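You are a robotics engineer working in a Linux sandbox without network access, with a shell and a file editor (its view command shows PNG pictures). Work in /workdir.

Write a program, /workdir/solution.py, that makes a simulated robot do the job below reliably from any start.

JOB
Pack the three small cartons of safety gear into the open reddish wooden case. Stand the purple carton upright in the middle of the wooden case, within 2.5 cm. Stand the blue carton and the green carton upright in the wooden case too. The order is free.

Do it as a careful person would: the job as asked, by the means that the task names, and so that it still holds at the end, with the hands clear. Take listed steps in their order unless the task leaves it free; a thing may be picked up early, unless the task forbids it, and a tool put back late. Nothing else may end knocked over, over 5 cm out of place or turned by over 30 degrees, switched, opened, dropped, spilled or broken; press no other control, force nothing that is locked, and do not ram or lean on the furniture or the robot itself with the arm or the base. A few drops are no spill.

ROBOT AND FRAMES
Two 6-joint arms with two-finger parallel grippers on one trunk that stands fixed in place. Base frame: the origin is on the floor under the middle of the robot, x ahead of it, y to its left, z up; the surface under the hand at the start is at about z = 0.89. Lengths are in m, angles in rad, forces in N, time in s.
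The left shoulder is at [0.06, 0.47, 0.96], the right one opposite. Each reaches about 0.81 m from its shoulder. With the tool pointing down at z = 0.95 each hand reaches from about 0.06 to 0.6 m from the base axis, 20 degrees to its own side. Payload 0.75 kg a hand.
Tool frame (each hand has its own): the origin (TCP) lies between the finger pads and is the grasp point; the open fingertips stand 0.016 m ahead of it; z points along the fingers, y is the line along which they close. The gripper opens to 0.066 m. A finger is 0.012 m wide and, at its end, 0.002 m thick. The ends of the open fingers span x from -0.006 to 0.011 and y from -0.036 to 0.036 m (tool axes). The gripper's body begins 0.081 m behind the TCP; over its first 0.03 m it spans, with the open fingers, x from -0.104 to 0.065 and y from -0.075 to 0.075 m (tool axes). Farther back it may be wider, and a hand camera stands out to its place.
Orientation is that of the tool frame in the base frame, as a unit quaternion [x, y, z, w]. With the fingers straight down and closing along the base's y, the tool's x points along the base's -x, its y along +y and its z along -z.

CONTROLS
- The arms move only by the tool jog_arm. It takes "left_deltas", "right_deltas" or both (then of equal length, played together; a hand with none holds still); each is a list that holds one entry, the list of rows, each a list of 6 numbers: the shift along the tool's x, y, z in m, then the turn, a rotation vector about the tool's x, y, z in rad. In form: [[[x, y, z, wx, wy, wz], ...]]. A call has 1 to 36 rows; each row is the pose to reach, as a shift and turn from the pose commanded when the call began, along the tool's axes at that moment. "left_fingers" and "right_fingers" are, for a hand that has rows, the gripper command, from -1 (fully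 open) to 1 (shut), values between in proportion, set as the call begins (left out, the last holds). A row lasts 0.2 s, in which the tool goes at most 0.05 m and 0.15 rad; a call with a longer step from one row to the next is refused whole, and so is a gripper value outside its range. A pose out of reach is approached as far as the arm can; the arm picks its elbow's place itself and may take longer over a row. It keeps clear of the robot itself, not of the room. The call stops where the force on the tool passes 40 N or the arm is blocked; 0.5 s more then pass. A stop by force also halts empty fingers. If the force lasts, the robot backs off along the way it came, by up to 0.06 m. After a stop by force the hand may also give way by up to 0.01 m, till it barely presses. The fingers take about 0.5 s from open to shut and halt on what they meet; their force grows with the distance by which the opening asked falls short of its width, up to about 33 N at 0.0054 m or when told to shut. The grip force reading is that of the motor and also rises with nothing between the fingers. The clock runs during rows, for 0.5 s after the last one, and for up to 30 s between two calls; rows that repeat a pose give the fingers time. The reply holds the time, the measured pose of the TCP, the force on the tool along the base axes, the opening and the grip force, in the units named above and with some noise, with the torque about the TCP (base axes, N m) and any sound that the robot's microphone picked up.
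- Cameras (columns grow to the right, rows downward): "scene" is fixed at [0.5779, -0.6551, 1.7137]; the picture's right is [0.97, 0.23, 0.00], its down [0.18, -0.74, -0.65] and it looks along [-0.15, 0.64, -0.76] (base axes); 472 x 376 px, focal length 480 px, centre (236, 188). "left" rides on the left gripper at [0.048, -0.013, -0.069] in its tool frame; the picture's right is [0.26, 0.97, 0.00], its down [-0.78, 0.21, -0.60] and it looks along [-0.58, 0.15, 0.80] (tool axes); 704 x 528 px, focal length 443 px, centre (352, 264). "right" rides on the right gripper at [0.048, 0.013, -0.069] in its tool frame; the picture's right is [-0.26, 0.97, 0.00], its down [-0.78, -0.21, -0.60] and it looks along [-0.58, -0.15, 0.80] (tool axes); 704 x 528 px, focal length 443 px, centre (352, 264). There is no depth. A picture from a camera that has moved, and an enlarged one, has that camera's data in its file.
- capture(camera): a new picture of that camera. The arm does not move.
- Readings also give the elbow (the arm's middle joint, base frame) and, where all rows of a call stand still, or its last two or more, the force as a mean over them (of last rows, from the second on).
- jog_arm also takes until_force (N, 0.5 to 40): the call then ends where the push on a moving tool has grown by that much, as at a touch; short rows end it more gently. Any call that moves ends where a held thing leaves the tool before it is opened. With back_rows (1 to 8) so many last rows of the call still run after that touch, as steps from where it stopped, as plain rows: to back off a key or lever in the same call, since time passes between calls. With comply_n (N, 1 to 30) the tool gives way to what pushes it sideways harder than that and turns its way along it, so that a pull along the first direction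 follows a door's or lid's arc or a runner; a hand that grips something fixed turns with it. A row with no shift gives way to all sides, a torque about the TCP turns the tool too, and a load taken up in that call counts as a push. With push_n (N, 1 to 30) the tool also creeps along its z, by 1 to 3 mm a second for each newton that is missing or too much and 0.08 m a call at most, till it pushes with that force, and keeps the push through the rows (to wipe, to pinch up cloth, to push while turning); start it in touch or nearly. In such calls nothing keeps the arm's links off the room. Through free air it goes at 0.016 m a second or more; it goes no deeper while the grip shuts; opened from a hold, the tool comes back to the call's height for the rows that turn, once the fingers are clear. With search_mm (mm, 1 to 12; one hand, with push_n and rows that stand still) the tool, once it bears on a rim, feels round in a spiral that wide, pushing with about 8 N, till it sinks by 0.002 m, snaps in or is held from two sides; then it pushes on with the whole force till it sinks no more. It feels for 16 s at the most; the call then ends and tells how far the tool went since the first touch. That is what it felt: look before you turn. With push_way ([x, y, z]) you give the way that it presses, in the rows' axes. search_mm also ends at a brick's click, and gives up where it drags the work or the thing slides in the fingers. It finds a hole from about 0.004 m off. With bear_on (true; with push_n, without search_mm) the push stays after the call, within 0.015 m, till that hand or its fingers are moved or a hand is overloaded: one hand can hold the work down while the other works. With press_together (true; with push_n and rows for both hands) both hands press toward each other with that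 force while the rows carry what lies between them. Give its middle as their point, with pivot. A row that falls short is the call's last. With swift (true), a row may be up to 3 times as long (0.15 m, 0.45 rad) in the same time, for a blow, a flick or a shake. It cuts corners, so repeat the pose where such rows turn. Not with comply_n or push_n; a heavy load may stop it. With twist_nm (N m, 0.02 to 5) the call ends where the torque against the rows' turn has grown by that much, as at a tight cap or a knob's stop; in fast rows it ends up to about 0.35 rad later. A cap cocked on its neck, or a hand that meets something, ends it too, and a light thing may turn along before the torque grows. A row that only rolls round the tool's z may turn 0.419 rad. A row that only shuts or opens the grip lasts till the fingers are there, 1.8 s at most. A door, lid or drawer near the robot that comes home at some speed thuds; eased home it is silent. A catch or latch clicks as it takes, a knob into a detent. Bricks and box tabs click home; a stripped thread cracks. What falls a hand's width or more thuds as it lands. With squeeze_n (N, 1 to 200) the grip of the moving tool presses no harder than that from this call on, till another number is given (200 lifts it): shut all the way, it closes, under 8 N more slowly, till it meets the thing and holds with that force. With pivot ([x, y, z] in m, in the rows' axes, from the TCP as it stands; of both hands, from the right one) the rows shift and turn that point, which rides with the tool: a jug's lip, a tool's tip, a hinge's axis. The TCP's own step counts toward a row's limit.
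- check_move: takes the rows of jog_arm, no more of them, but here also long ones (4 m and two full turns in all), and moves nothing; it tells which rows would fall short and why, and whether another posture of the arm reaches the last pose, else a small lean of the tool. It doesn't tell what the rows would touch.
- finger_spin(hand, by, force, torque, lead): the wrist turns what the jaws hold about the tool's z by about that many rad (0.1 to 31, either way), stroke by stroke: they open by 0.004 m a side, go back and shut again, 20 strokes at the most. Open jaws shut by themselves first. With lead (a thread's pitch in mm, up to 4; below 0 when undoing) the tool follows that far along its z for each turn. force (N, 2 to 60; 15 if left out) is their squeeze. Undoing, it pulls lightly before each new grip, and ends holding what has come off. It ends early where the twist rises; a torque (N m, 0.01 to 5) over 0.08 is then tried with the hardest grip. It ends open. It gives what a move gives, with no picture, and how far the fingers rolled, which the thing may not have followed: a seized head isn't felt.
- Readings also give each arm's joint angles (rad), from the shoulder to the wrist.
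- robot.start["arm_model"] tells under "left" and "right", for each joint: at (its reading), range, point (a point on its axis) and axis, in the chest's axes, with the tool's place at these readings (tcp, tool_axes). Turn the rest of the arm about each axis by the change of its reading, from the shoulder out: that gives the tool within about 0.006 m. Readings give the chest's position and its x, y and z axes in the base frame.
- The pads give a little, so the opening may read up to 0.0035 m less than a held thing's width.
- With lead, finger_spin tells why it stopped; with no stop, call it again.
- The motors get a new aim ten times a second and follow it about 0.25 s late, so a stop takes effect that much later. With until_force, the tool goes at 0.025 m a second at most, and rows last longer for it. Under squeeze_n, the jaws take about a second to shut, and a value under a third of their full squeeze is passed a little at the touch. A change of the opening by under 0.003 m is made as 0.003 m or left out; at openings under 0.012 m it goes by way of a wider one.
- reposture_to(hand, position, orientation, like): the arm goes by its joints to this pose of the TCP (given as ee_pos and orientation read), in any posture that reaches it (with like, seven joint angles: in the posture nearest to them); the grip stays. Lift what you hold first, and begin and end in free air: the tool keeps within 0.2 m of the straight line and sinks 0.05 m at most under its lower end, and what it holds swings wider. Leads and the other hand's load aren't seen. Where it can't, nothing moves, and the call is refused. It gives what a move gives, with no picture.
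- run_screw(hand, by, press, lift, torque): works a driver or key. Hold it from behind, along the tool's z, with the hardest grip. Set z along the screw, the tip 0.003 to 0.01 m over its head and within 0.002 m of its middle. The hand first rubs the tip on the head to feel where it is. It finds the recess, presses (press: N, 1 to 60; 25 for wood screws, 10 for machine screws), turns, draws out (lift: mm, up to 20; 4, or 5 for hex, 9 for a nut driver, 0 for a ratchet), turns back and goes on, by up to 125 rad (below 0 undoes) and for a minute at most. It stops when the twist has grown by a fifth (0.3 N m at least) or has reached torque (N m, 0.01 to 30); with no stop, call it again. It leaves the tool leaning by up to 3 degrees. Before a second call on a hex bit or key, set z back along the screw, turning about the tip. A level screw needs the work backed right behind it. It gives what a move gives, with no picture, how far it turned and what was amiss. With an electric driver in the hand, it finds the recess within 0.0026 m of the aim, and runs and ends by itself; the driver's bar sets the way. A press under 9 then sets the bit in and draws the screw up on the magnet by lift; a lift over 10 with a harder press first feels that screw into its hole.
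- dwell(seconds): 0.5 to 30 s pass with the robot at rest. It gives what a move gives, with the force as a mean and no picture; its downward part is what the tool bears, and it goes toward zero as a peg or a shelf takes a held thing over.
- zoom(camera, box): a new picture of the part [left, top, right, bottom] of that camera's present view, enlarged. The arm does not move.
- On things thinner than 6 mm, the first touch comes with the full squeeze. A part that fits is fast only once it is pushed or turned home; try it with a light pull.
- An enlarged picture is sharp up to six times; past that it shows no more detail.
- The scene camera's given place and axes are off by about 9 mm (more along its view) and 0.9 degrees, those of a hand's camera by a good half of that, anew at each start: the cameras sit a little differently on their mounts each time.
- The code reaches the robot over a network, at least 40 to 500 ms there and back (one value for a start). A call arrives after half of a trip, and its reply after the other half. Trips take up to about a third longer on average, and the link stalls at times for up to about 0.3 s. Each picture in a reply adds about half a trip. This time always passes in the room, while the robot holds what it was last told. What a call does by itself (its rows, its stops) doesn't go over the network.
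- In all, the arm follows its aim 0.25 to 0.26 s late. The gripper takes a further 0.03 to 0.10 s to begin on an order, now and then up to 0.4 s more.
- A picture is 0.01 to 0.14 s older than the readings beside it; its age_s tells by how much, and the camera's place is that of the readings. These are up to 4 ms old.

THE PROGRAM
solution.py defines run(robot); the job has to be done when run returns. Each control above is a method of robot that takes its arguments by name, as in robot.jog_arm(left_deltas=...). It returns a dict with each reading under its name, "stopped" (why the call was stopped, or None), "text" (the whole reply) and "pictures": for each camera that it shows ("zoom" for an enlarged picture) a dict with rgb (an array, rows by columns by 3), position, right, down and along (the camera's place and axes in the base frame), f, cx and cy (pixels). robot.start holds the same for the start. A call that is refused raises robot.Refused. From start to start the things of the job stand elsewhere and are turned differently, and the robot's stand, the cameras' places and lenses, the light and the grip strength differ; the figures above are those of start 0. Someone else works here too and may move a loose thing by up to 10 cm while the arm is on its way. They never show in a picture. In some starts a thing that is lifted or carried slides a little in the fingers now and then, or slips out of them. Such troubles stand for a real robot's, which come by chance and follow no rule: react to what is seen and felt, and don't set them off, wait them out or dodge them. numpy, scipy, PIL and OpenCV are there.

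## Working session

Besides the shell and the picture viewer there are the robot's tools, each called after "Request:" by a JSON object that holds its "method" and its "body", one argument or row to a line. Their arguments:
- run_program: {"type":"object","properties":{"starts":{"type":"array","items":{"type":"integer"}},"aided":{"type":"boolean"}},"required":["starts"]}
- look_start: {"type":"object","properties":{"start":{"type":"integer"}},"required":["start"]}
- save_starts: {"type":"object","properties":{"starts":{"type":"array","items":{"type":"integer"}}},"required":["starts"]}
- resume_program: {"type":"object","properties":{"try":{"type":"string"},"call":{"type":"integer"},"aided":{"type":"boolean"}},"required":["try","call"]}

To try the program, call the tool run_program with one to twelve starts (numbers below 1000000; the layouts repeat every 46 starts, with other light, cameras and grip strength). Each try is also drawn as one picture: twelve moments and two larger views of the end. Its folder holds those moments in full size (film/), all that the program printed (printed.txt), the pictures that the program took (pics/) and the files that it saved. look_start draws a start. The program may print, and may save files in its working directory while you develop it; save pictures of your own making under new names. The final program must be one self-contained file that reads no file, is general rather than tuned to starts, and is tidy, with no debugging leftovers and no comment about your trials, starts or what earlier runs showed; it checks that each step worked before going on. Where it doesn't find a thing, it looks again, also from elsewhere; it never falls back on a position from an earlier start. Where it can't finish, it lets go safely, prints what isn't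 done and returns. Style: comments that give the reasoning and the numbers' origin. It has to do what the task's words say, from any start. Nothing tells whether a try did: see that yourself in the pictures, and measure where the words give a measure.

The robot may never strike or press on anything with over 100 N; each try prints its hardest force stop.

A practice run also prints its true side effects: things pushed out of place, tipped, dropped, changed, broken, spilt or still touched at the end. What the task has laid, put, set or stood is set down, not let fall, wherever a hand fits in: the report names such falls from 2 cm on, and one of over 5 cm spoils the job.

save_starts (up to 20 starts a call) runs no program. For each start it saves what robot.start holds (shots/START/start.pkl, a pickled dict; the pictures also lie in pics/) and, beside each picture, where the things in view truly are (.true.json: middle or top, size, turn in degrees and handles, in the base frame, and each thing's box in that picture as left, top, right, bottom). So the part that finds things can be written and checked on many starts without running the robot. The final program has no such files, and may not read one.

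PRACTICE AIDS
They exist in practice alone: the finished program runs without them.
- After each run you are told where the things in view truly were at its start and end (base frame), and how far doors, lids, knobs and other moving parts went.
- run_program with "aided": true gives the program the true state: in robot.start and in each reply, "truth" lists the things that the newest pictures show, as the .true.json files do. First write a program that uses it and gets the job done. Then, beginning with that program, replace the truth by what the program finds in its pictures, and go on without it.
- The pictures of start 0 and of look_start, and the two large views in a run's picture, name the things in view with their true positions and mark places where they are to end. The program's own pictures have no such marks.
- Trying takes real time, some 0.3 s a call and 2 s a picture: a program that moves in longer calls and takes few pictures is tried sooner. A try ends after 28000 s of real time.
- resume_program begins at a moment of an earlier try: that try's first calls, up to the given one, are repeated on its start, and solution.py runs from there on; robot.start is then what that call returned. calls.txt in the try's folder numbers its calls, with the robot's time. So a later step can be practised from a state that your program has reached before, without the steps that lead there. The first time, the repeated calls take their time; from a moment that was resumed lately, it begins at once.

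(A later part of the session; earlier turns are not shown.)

View /workdir/dev/m0.png

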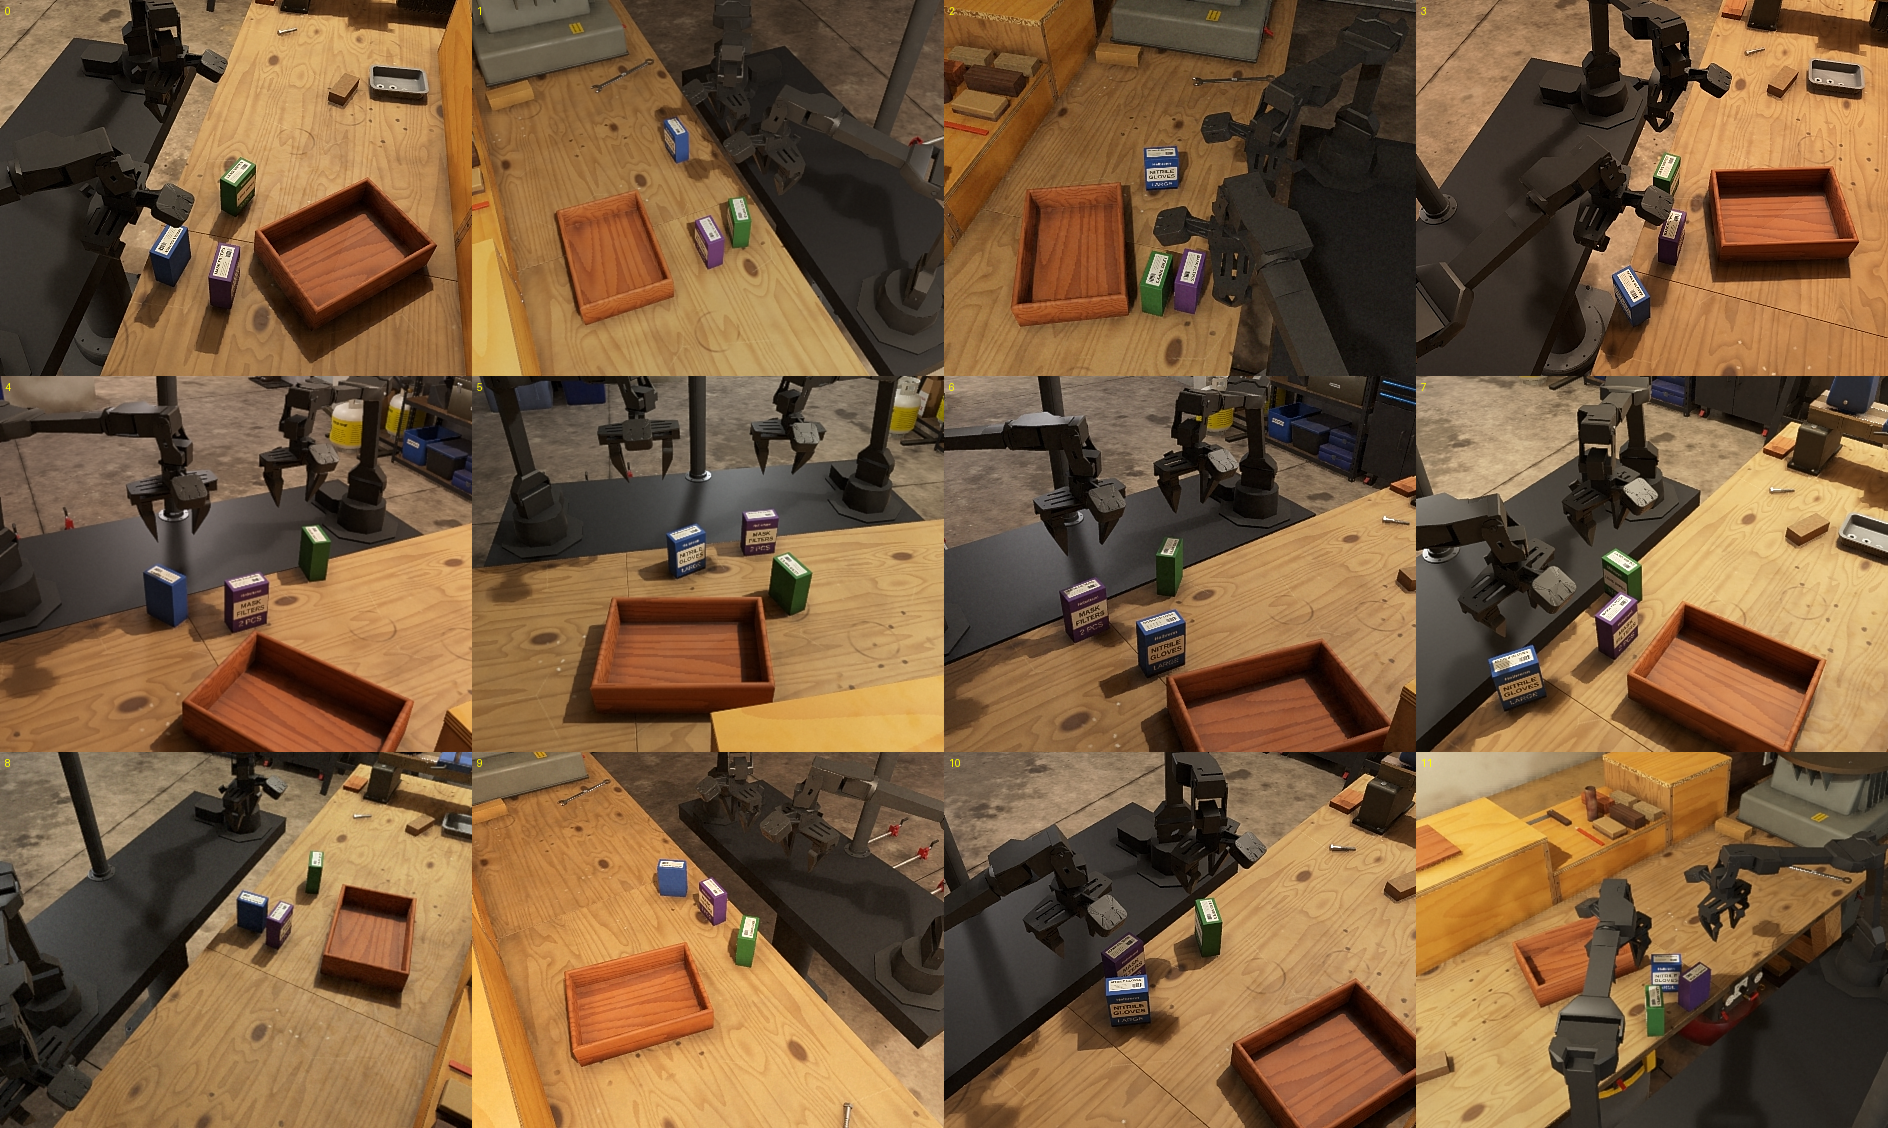

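View /workdir/dev/m12.png

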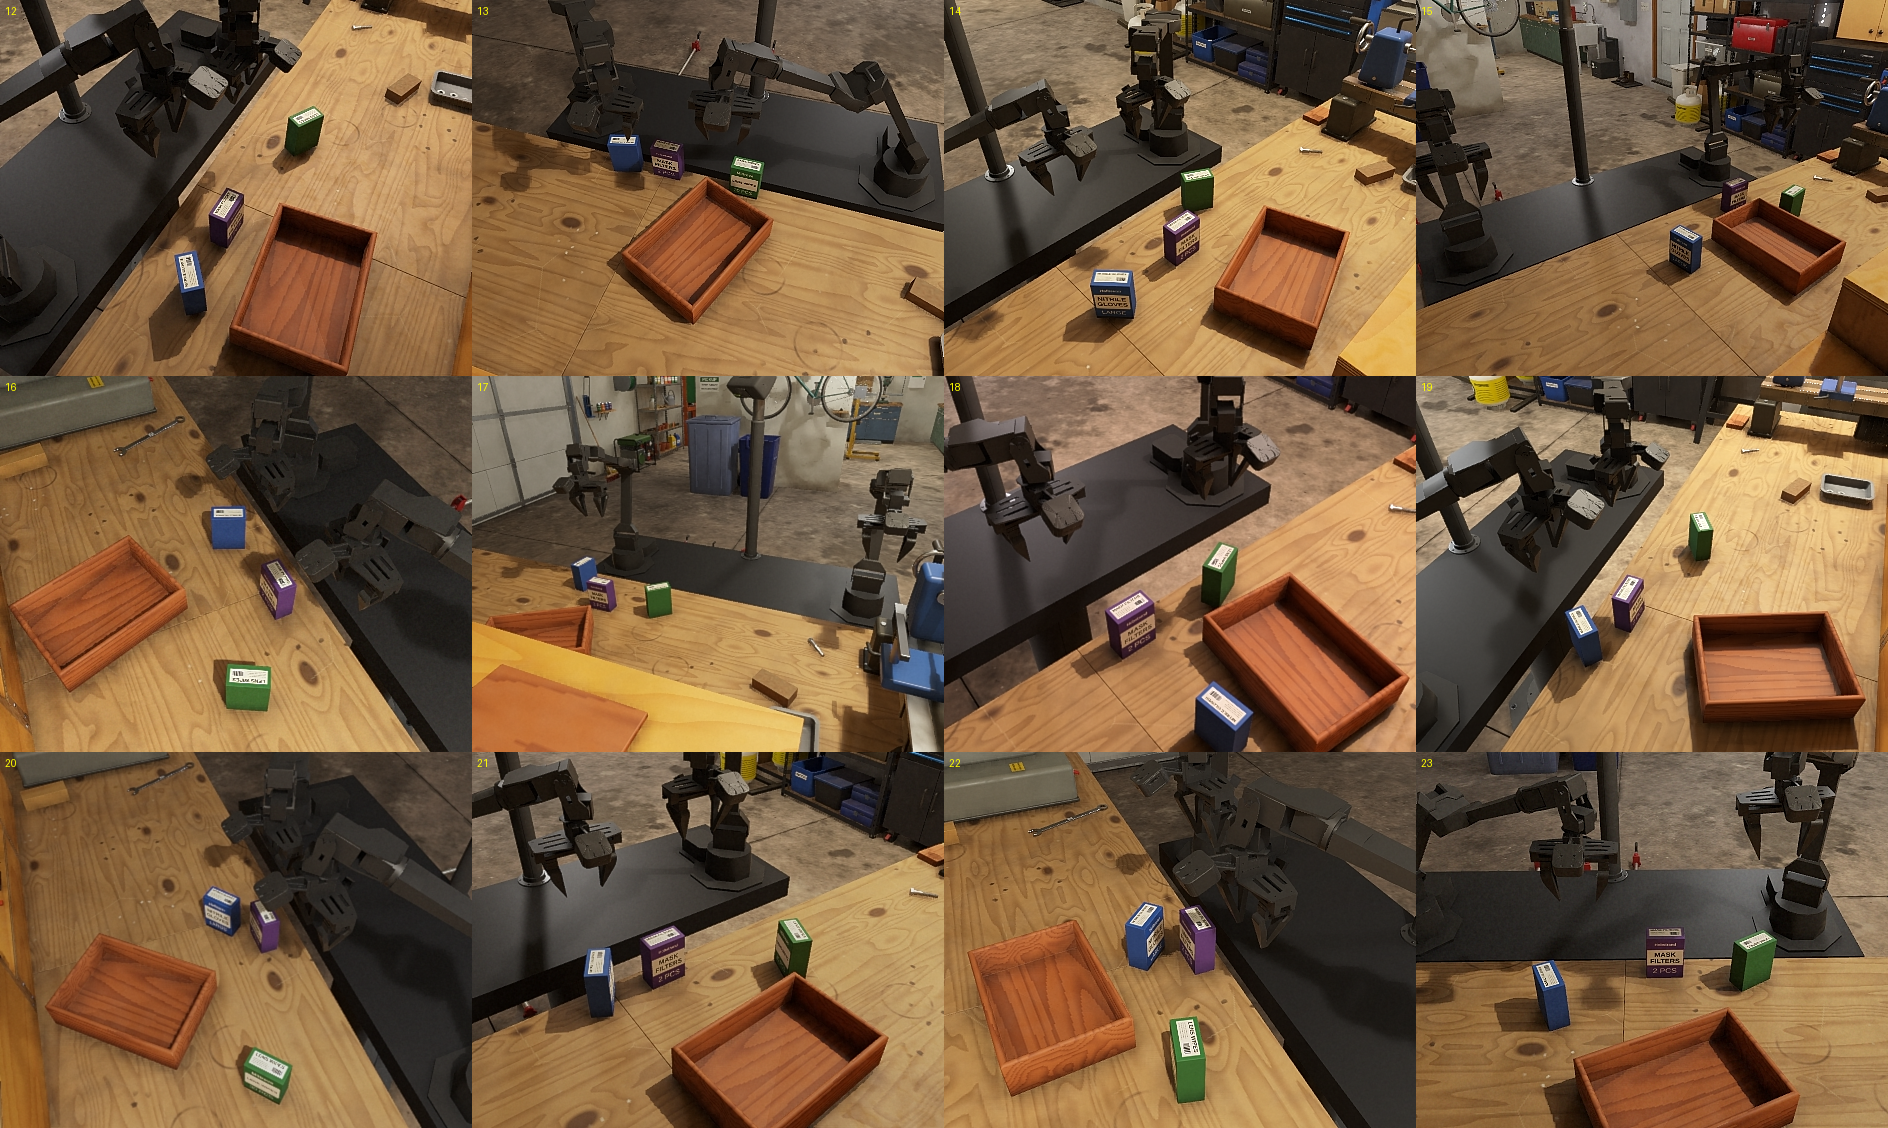

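View /workdir/dev/m24.png

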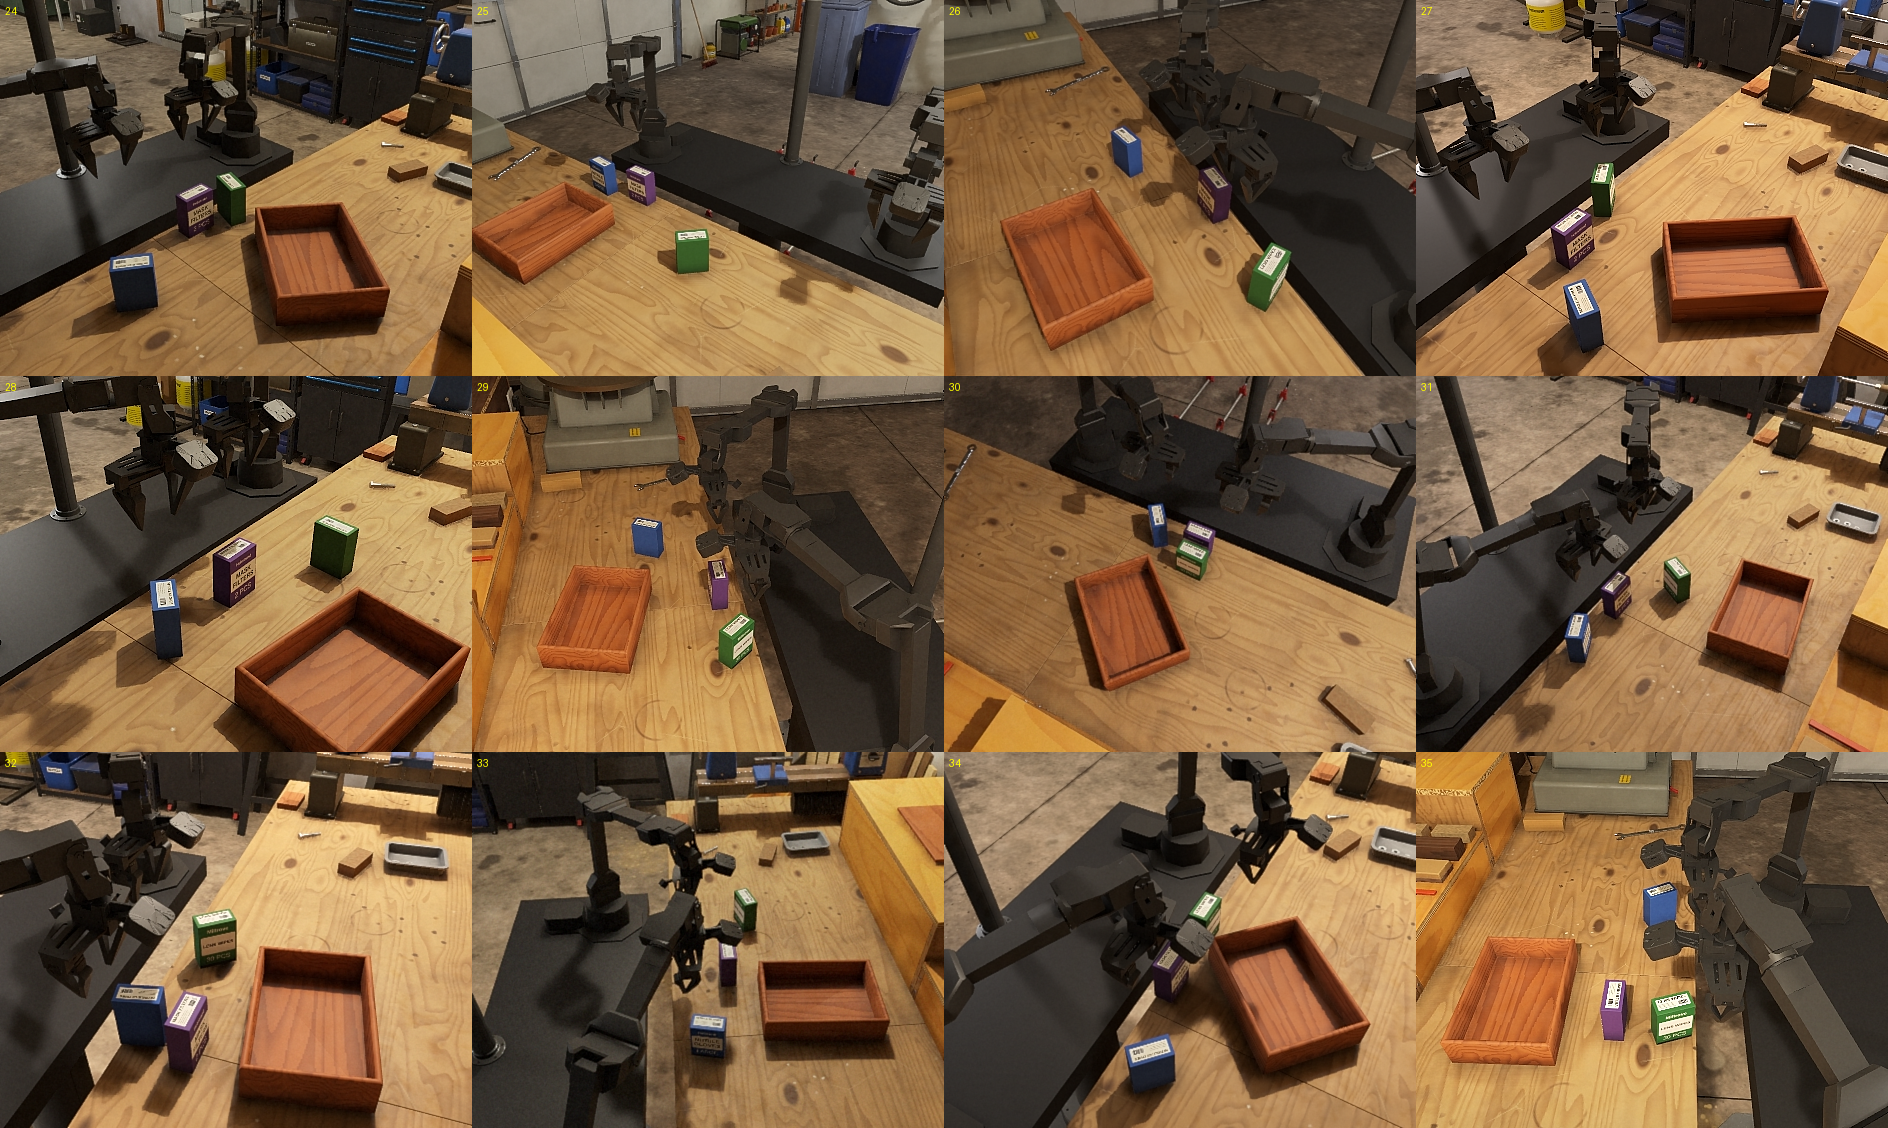

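View /workdir/dev/m36.png

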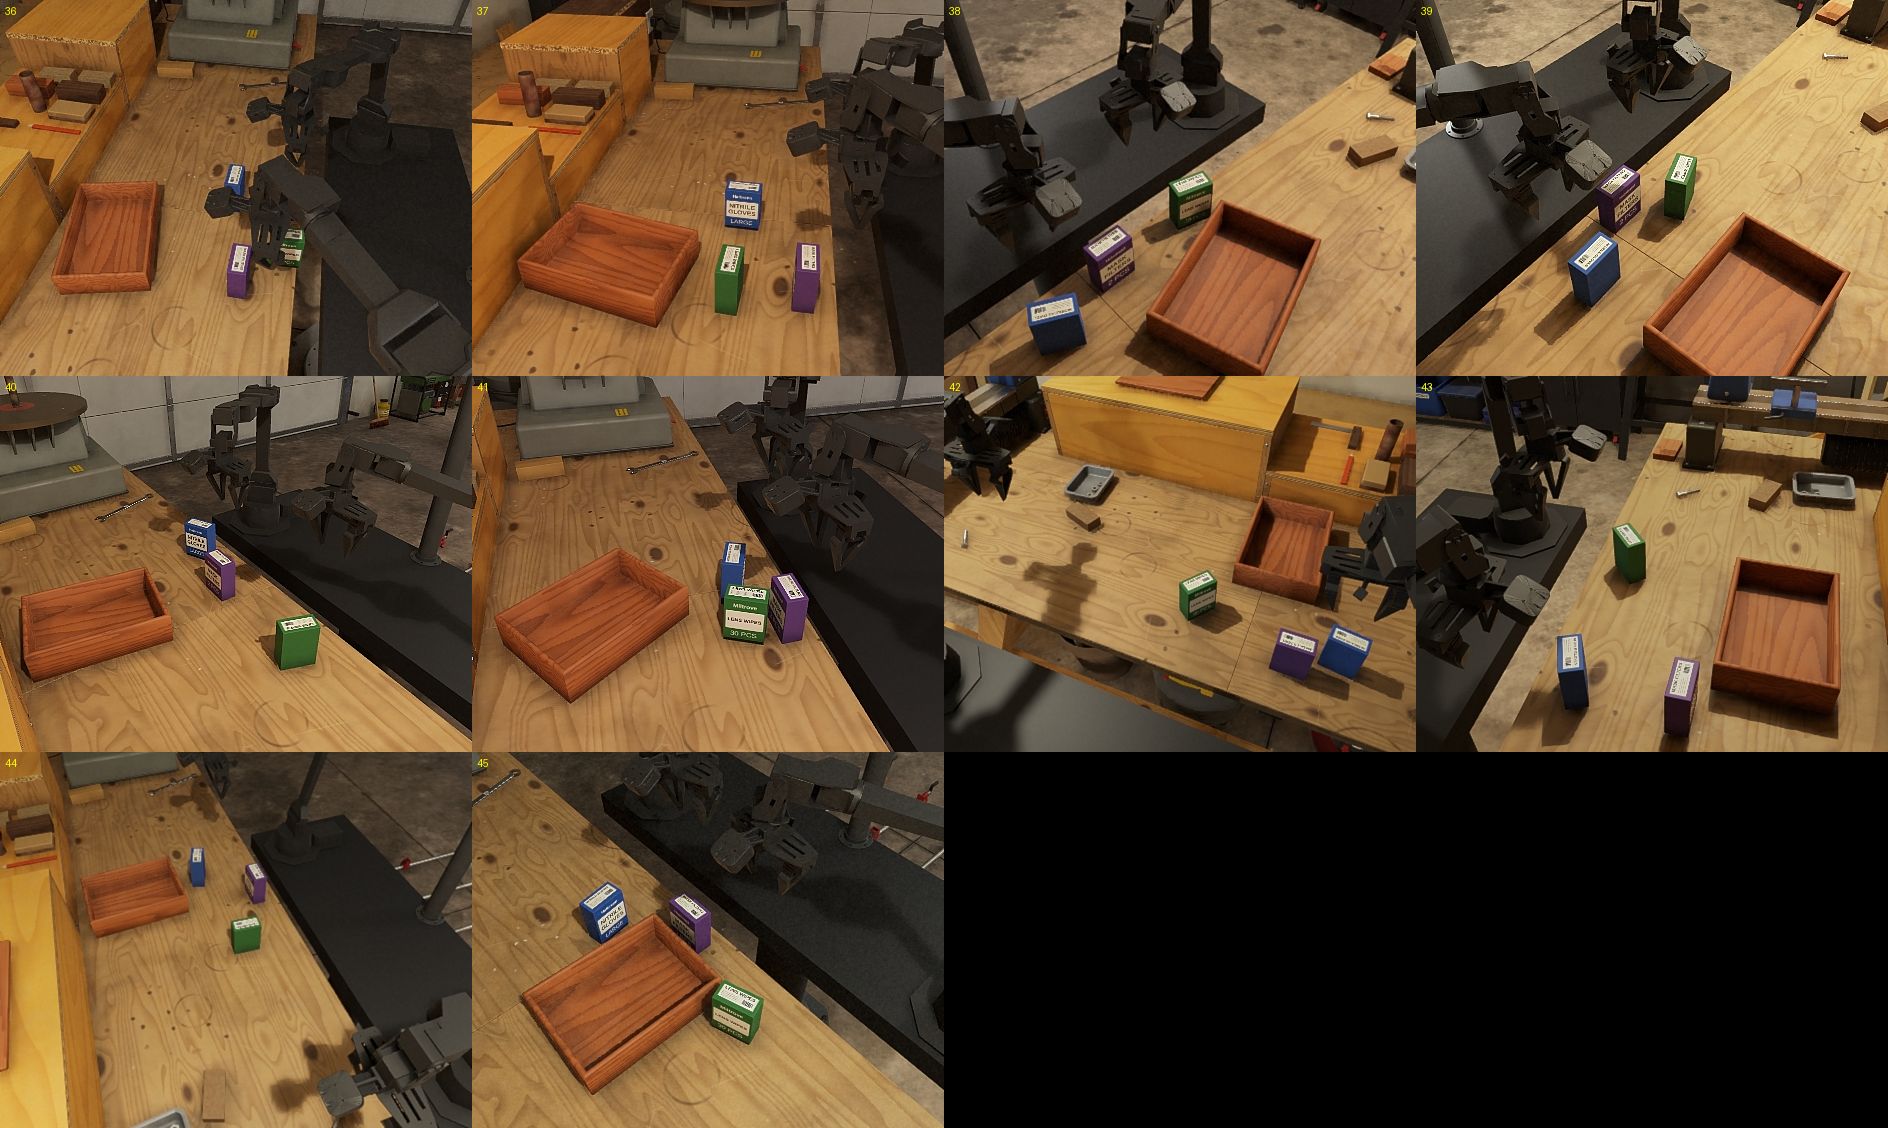

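```bash
cd /workdir; python3 -c "
from PIL import Image,ImageDraw
im=Image.new('RGB',(469*4,352*4))
for i,s in enumerate([1,2,3,5,11,13,22,30]):
  for j,c in enumerate(['left','right']):
    a=Image.open(f'shots/{s}/pics/000_{c}.png').resize((469,352)); ImageDraw.Draw(a).text((5,5),f'{s} {c}',fill='yellow'); k=2*i+j; im.paste(a,(469*(k%4),352*(k//4)))
im.save('dev/h.png')
"
cat > dev/kin0.py <<'E'
import pickle,numpy as np
from scipy.spatial.transform import Rotation as Ro
np.set_printoptions(precision=4,suppress=True,linewidth=160)
for s in (0,5,15,42):
  d=pickle.load(open(f'shots/{s}/start.pkl','rb'))
  for h in ('left','right'):
    m=d['arm_model'][h]; P=np.array(m['point']);A=np.array(m['axis']);at=np.array(m['at'])
    # bring to zero readings
    tcp=np.array(m['tcp']);R=np.array(m['tool_axes']).T
    for i in range(7):
        if i==2: continue
        r=Ro.from_rotvec(-at[i]*A[i]/np.linalg.norm(A[i])).as_matrix()
        for j in range(i+1,7):
            P[j]=P[i]+r@(P[j]-P[i]);A[j]=r@A[j]
        tcp=P[i]+r@(tcp-P[i]);R=r@R
    if s==0: print(h,'\n',np.c_[P,A])
    print(tcp,R.ravel())
E
python3 dev/kin0.py
```

```text
left 
 [[ 0.06    0.47   -0.0481  0.      0.     -1.    ]
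 [ 0.06    0.47    0.     -0.0001  1.      0.    ]
 [ 0.06    0.47    0.      0.      0.      0.    ]
 [ 0.1196  0.47    0.3    -0.0001  1.     -0.    ]
 [ 0.1196  0.4699  0.5    -0.      0.0001 -1.    ]
 [ 0.1196  0.47    0.5999 -0.      1.      0.    ]
 [ 0.1196  0.47    0.7047 -0.0001  0.     -1.    ]]
[0.1196 0.4699 0.7997] [ 1.      0.0006 -0.0007 -0.0007  1.     -0.      0.0007  0.      1.    ]
right 
 [[ 0.06   -0.47   -0.048   0.      0.      1.    ]
 [ 0.06   -0.47    0.     -0.0001  1.      0.    ]
 [ 0.06   -0.47    0.      0.      0.      0.    ]
 [ 0.1196 -0.47    0.3    -0.0001  1.      0.    ]
 [ 0.1196 -0.47    0.5     0.0001 -0.      1.    ]
 [ 0.1196 -0.47    0.6    -0.      1.      0.    ]
 [ 0.1197 -0.47    0.7048 -0.     -0.0001  1.    ]]
[ 0.1196 -0.47    0.7998] [ 1.     -0.0009 -0.0008  0.0008  1.     -0.0001  0.0008  0.0001  1.    ]
[0.1196 0.47   0.7999] [ 1.      0.0007 -0.0007 -0.0007  1.     -0.0001  0.0007  0.0001  1.    ]
[ 0.1194 -0.47    0.7998] [ 1.     -0.0008 -0.0007  0.0007  1.      0.      0.0007 -0.      1.    ]
[0.1194 0.47   0.7996] [ 1.      0.0007 -0.0007 -0.0007  1.     -0.0002  0.0007  0.0001  1.    ]
[ 0.1197 -0.47    0.7997] [ 1.     -0.0008 -0.0007  0.0008  1.     -0.      0.0007 -0.      1.    ]
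[0.1195 0.4701 0.7998] [ 1.      0.0008 -0.0009 -0.0008  1.      0.0001  0.0009 -0.0001  1.    ]
[ 0.1196 -0.47    0.7997] [ 1.     -0.0008 -0.0006  0.0008  1.      0.      0.0006 -0.      1.    ]
```

View /workdir/dev/h.png

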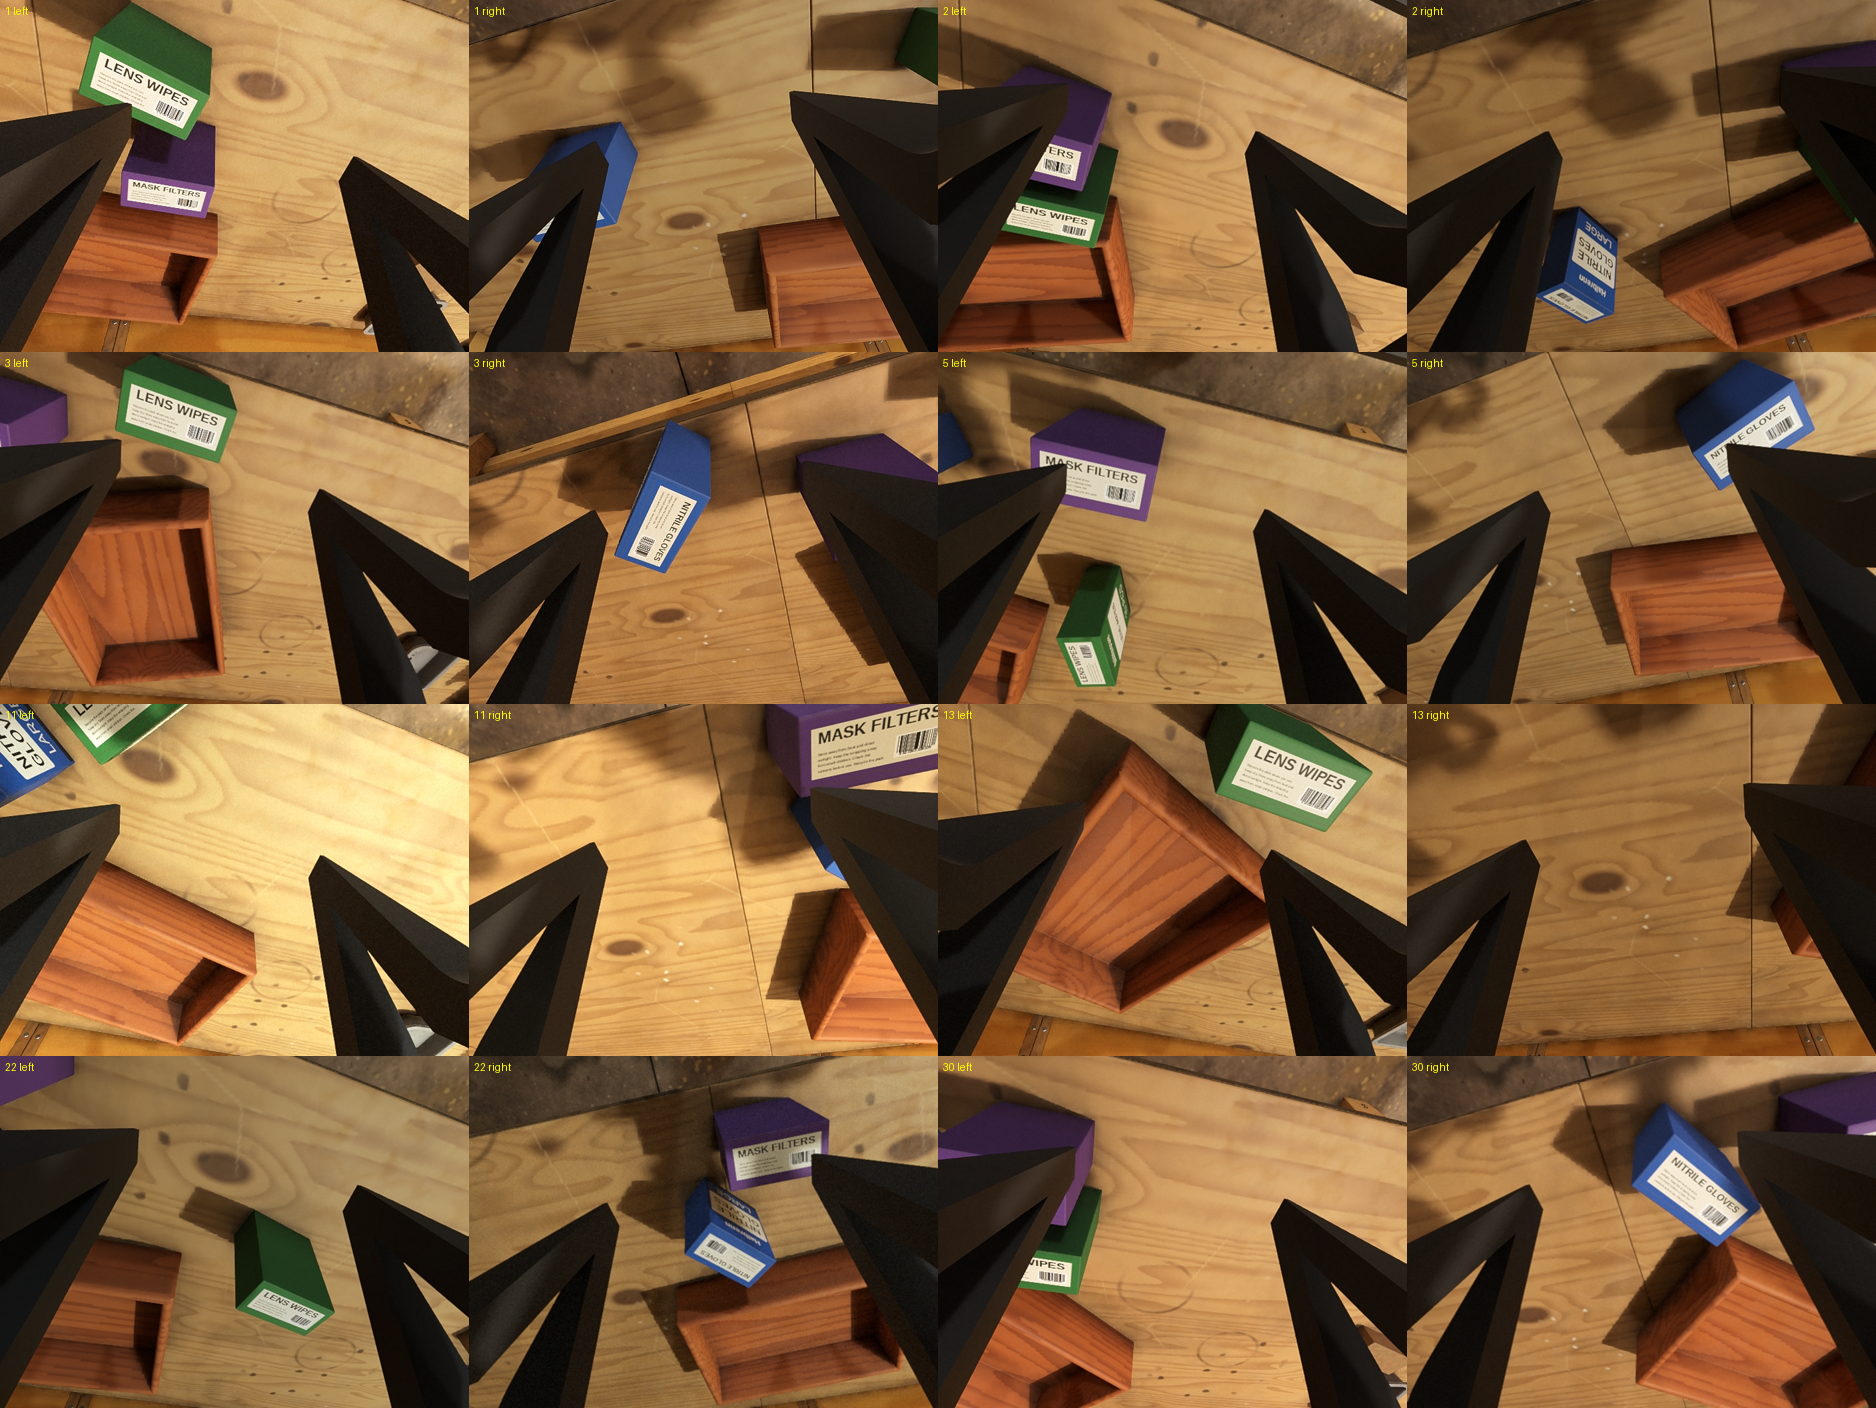

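```bash
cd /workdir; cat > dev/kin.py <<'E'
import numpy as np, pickle, time
from scipy.spatial.transform import Rotation as Ro
np.set_printoptions(precision=4,suppress=True,linewidth=170)
SIDE={'left':1,'right':-1}
def rz(a): c,s=np.cos(a),np.sin(a); return np.array([[c,-s,0],[s,c,0],[0,0,1.]])
def ry(a): c,s=np.cos(a),np.sin(a); return np.array([[c,0,s],[0,1,0],[-s,0,c]])
def rx(a): c,s=np.cos(a),np.sin(a); return np.array([[1,0,0],[0,c,-s],[0,s,c]])
def T(R=np.eye(3),p=(0,0,0)):
    M=np.eye(4);M[:3,:3]=R;M[:3,3]=p;return M
inv=np.linalg.inv
def jq(h,r):
    a=np.array(r[h+'_joint angles'])[[0,1,3,4,5,6]]
    if h=='left': a=a*[-1,1,1,-1,1,-1]
    return a
def fk(h,q):
    p=np.array([.06,.47*SIDE[h],.96])
    R=rz(q[0])@ry(q[1]);p=p+R@[.0596,0,.3]
    R=R@ry(q[2]);p=p+R@[0,0,.3]
    R=R@rz(q[3])@ry(q[4])@rz(q[5])
    return T(R,p+R@[0,0,.2])
def ik(h,M,flip=1):
    w=M[:3,3]-.2*M[:3,2]-[.06,.47*SIDE[h],.96]
    q0=np.arctan2(w[1],w[0]);r=np.hypot(w[0],w[1]);d=np.linalg.norm(w)
    l1=np.hypot(.0596,.3);l2=.3;o=np.arctan2(.0596,.3)
    if d>l1+l2: return None
    e=np.arccos((d*d-l1*l1-l2*l2)/(2*l1*l2))
    q1=np.arctan2(r,w[2])-np.arctan2(l2*np.sin(e),l1+l2*np.cos(e))-o
    q2=e+o
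    W=(rz(q0)@ry(q1+q2)).T@M[:3,:3]
    q4=flip*np.arccos(np.clip(W[2,2],-1,1))
    return np.array([q0,q1,q2,np.arctan2(flip*W[1,2],flip*W[0,2]),q4,np.arctan2(flip*W[2,1],-flip*W[2,0])])
def tool(p,yaw,tilt):
    return T(rz(yaw)@ry(np.pi-tilt),p)
def read(h,r): return T(Ro.from_quat(r[h+'_orientation']).as_matrix(),r[h+'_ee_pos'])
def d6(A,B):
    D=inv(A)@B;return np.r_[D[:3,3],Ro.from_matrix(D[:3,:3]).as_rotvec()]
def w6(A,B):
    return np.r_[(B[:3,3]-A[:3,3])*1000,np.degrees(Ro.from_matrix(B[:3,:3]@A[:3,:3].T).as_rotvec())]
class X:
    def __init__(s,robot):
        s.r=robot;s.last=robot.start;s.cmd={h:read(h,robot.start) for h in SIDE};s.log=[('start',robot.start,dict(s.cmd))]
    def rec(s,name,r):
        s.log.append((name,r,dict(s.cmd)))
        if 'left_ee_pos' in r or 'right_ee_pos' in r: s.last={**s.last,**r}
        return r
    def go(s,h,M,step=.03,joint=False,**kw):
        A=s.cmd[h];d=d6(A,M);n=max(1,int(np.ceil(max(np.linalg.norm(d[:3])/step,np.linalg.norm(d[3:])/(step*4)))))
        if joint:
            qa,qb=ik(h,A),ik(h,M);n=int(n*1.3)+1
            rows=[d6(A,fk(h,qa+(qb-qa)*k/n)).tolist() for k in range(1,n+1)]
        else: rows=[(d*k/n).tolist() for k in range(1,n+1)]
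        r=s.r.jog_arm(**{h+'_deltas':[rows]},**kw);s.cmd[h]=M
        s.rec('go',r)
        print(h,'t',r['t'],'stop',r['stopped'],'read-cmd',w6(M,read(h,r)).round(1),'F',r[h+'_ft_force'],'open',r[h+'_opening'],r[h+'_grip_force'],'dq',np.degrees(jq(h,r)-ik(h,M)).round(1),list(r.get('pictures',{})))
        return r
    def cap(s,c): return s.rec('cap',s.r.capture(camera=c))
    def zoomat(s,p,half):
        c=s.r.start['pictures']['scene'];v=np.array(p)-c['position'];z=v@c['along']
        u=c['cx']+c['f']*(v@c['right'])/z;w=c['cy']+c['f']*(v@c['down'])/z;k=half*c['f']/z
        return s.rec('zoom',s.r.zoom(camera='scene',box=[int(max(0,u-k)),int(max(0,w-k)),int(min(472,u+k)),int(min(376,w+k))]))
    def save(s): pickle.dump(s.log,open('log.pkl','wb'))
E
cat dev/kin.py > solution.py; cat >> solution.py <<'E'
def run(robot):
    x=X(robot)
    try:
        print(w6(read('left',robot.start),fk('left',jq('left',robot.start))))
        r=x.go('left',tool([.3,.05,1.14],0,0));print(r['text']);print(r.keys())
        x.go('left',tool([.3,.47,1.14],0,0),joint=True)
        x.go('right',tool([.32,-.26,1.12],0,0))
        r=x.cap('right');print(r['text'],r.keys())
        for M in [tool([.40,-.1,1.08],0,0),tool([.45,-.15,1.10],np.pi/2,0),tool([.45,-.1,1.10],.5,.5),tool([.55,-.15,1.08],.6,.9),tool([.66,-.1,1.03],.55,.95),tool([.45,-.2,1.08],np.pi/2,.9),tool([.40,-.1,1.10],-.5,.6),tool([.45,-.2,1.2],0,0)]:
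            x.go('right',M,joint=True)
            x.cap('right')
            r=x.zoomat(M[:3,3]-.06*M[:3,2],.14)
        print(r['text'],{k:(v if k!='rgb' else v.shape) for k,v in r['pictures']['zoom'].items()})
        for f in (-.5,0,1,-1):
            x.go('right',x.cmd['right'],right_fingers=f)
            x.cap('right')
        print(robot.check_move(right_deltas=[[[-.5,0,0,0,0,0]]])['text'])
    finally: x.save()
E
```

```text
(no output)
```

Request:
{"method": "run_program", "body": {
  "starts": [0],
  "aided": true
}}

```text
start 0: the program crashed; ended at 1 s after 1 calls; force stops 0; side effects: none; picture: runs/004_start0/film.png
truly, at the start (base frame, m): box of mask filters middle [0.468, -0.217, 0.94], turned 90.0 degrees; cherry box top [0.673, -0.096, 0.9], turned 133.0 degrees; box of nitrile gloves middle [0.359, -0.194, 0.94], turned -100.0 degrees; box of lens wipes middle [0.445, -0.003, 0.94], turned 68.0 degrees; cherry box middle [0.673, -0.096, 0.925], turned 133.0 degrees
truly, at the end (base frame, m): box of mask filters middle [0.468, -0.217, 0.94], turned 90.0 degrees; cherry box top [0.673, -0.096, 0.9], turned 133.0 degrees; box of nitrile gloves middle [0.359, -0.194, 0.94], turned -100.0 degrees; box of lens wipes middle [0.445, -0.003, 0.94], turned 68.0 degrees; cherry box middle [0.673, -0.096, 0.925], turned 133.0 degrees
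[ 0.0281  0.2735 -0.491   0.1031  0.0209 -0.0002]
Traceback (most recent call last):
  File "solution.py", line 66, in run
    r=x.go('left',tool([.3,.05,1.14],0,0));print(r['text']);print(r.keys())
  File "solution.py", line 54, in go
    print(h,'t',r['t'],'stop',r['stopped'],'read-cmd',w6(M,read(h,r)).round(1),'F',r[h+'_ft_force'],'open',r[h+'_opening'],r[h+'_grip_force'],'dq',np.degrees(jq(h,r)-ik(h,M)).round(1),list(r.get('pictures',{})))
                                                                                                                                                              ~~~~~~~^~~~~~~~
TypeError: unsupported operand type(s) for -: 'float' and 'NoneType'
```

Request:
{"method": "run_program", "body": {
  "starts": [0],
  "aided": true
}}

```text
start 0: the program ran to its end; ended at 39 s after 40 calls; force stops 0; side effects: none; picture: runs/005_start0/film.png
truly, at the start (base frame, m): box of mask filters middle [0.468, -0.217, 0.94], turned 90.0 degrees; cherry box top [0.673, -0.096, 0.9], turned 133.0 degrees; box of nitrile gloves middle [0.359, -0.194, 0.94], turned -100.0 degrees; box of lens wipes middle [0.445, -0.003, 0.94], turned 68.0 degrees; cherry box middle [0.673, -0.096, 0.925], turned 133.0 degrees
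truly, at the end (base frame, m): box of mask filters middle [0.468, -0.217, 0.94], turned 90.0 degrees; cherry box top [0.673, -0.096, 0.9], turned 133.0 degrees; box of nitrile gloves middle [0.359, -0.194, 0.94], turned -100.0 degrees; box of lens wipes middle [0.445, -0.003, 0.94], turned 68.0 degrees; hex bolt middle [0.447, 0.698, 0.898], turned 40.0 degrees; sanding blank middle [0.64, 0.432, 0.905], turned 70.0 degrees; cherry box middle [0.673, -0.096, 0.925], turned 133.0 degrees
4  0.9] []
right t 6.5 stop None read-cmd [-1.1 -1.6 -1.5  0.1 -0.2  0.1] F [-8.1, -8.1, -9.8] open 0.066 0.0 dq [-0.  -0.6  0.9  0.  -0.6 -0.1] []
taken dict_keys(['stopped', 'text', 'taken', 'truth', 'pictures'])
right t 8.3 stop None read-cmd [-3.9 -1.1  2.3 -0.2  0.1 -0. ] F [-14.4, -8.9, -6.5] open 0.066 0.1 dq [ 0.2 -0.6  0.4 -0.1  0.4  0.2] []
right t 12.9 stop None read-cmd [-1.4 -0.7  1.9  0.2 -0.2 -0.2] F [-15.7, -10.9, -9.7] open 0.066 0.1 dq [ 0.  -0.6  0.4 -0.  -0.1  0.2] []
right t 16.8 stop None read-cmd [  3.8   1.8 -14.3  -1.4   1.1  -0. ] F [14.6, 16.4, 6.2] open 0.066 0.1 dq [-0.1  1.9 -0.6  0.2  0.5 -0.4] []
right t 18.8 stop None read-cmd [  1.9   2.6 -12.8  -0.8   1.4  -0. ] F [14.8, 11.1, 4.2] open 0.066 0.1 dq [ 0.1  1.5 -0.5 -0.1  0.6  0.2] []
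right t 20.9 stop None read-cmd [-2.9  1.5  0.1 -0.3  0.3  0.4] F [-25.1, -14.9, -7.3] open 0.066 0.1 dq [ 0.2 -0.2  0.3  0.3  0.3 -0.4] []
right t 23.0 stop None read-cmd [  6.2   1.8 -13.3  -0.8   1.3  -0.4] F [18.5, 9.7, 0.5] open 0.066 0.0 dq [-0.1  2.1 -1.3 -0.3  0.7  0.3] []
right t 26.2 stop None read-cmd [  4.8   2.  -12.2  -0.9   1.1  -0.2] F [17.0, 9.0, 1.4] open 0.066 0.1 dq [ 0.2  1.8 -0.5 -0.4 -0.2  0.4] []
right t 31.1 stop None read-cmd [ 2.1  4.5 -6.6 -0.3  0.8  0.1] F [12.7, 9.3, 4.0] open 0.066 0.1 dq [ 0.1  1.3 -0.5  0.4 -0.1  0.1] []
right t 34.1 stop None read-cmd [-2.3 -0.9  1.9 -0.  -0.5 -0.2] F [-12.0, -8.2, -10.7] open 0.066 0.1 dq [ 0.3 -0.6  0.4 -0.3 -0.1  0.3] []
1.95 times; it has an f, cx and cy of its own {'position': array([ 0.5779, -0.6551,  1.7137]), 'right': array([0.9727, 0.2323, 0.    ]), 'down': array([ 0.1758, -0.736 , -0.6538]), 'along': array([-0.1518,  0.6359, -0.7567]), 'f': 935.2, 'cx': 408.4, 'cy': 175.3, 'age_s': 0.125, 'rgb': (376, 472, 3)}
right t 35.2 stop None read-cmd [-2.4 -0.8  2.4  0.1 -0.3 -0.1] F [-11.1, -8.0, -11.6] open 0.05 0.0 dq [ 0.2 -0.5  0.2 -0.2  0.1  0.3] []
right t 36.1 stop None read-cmd [-2.3 -0.7  2.8  0.1 -0.3 -0.2] F [-7.8, -4.5, -6.1] open 0.033 0.0 dq [ 0.2 -0.5  0.2 -0.1  0.1  0.3] []
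right t 37.1 stop None read-cmd [-2.2 -0.7  2.9  0.1 -0.3 -0.2] F [-9.0, -5.4, -6.4] open 0.0 25.7 dq [ 0.1 -0.5  0.1  0.   0.1  0.3] []
right t 38.4 stop None read-cmd [-2.1 -0.6  3.   0.2 -0.2 -0.2] F [-9.6, -7.2, -8.4] open 0.0656 0.0 dq [ 0.1 -0.5  0.1  0.1  0.1  0.3] []
right hand would fall short: row 1 (row 1: joint 5 at its end (1 is at the shoulder); short by 0.376 m and 0.0 rad; no clear posture reaches the last pose from here)
```

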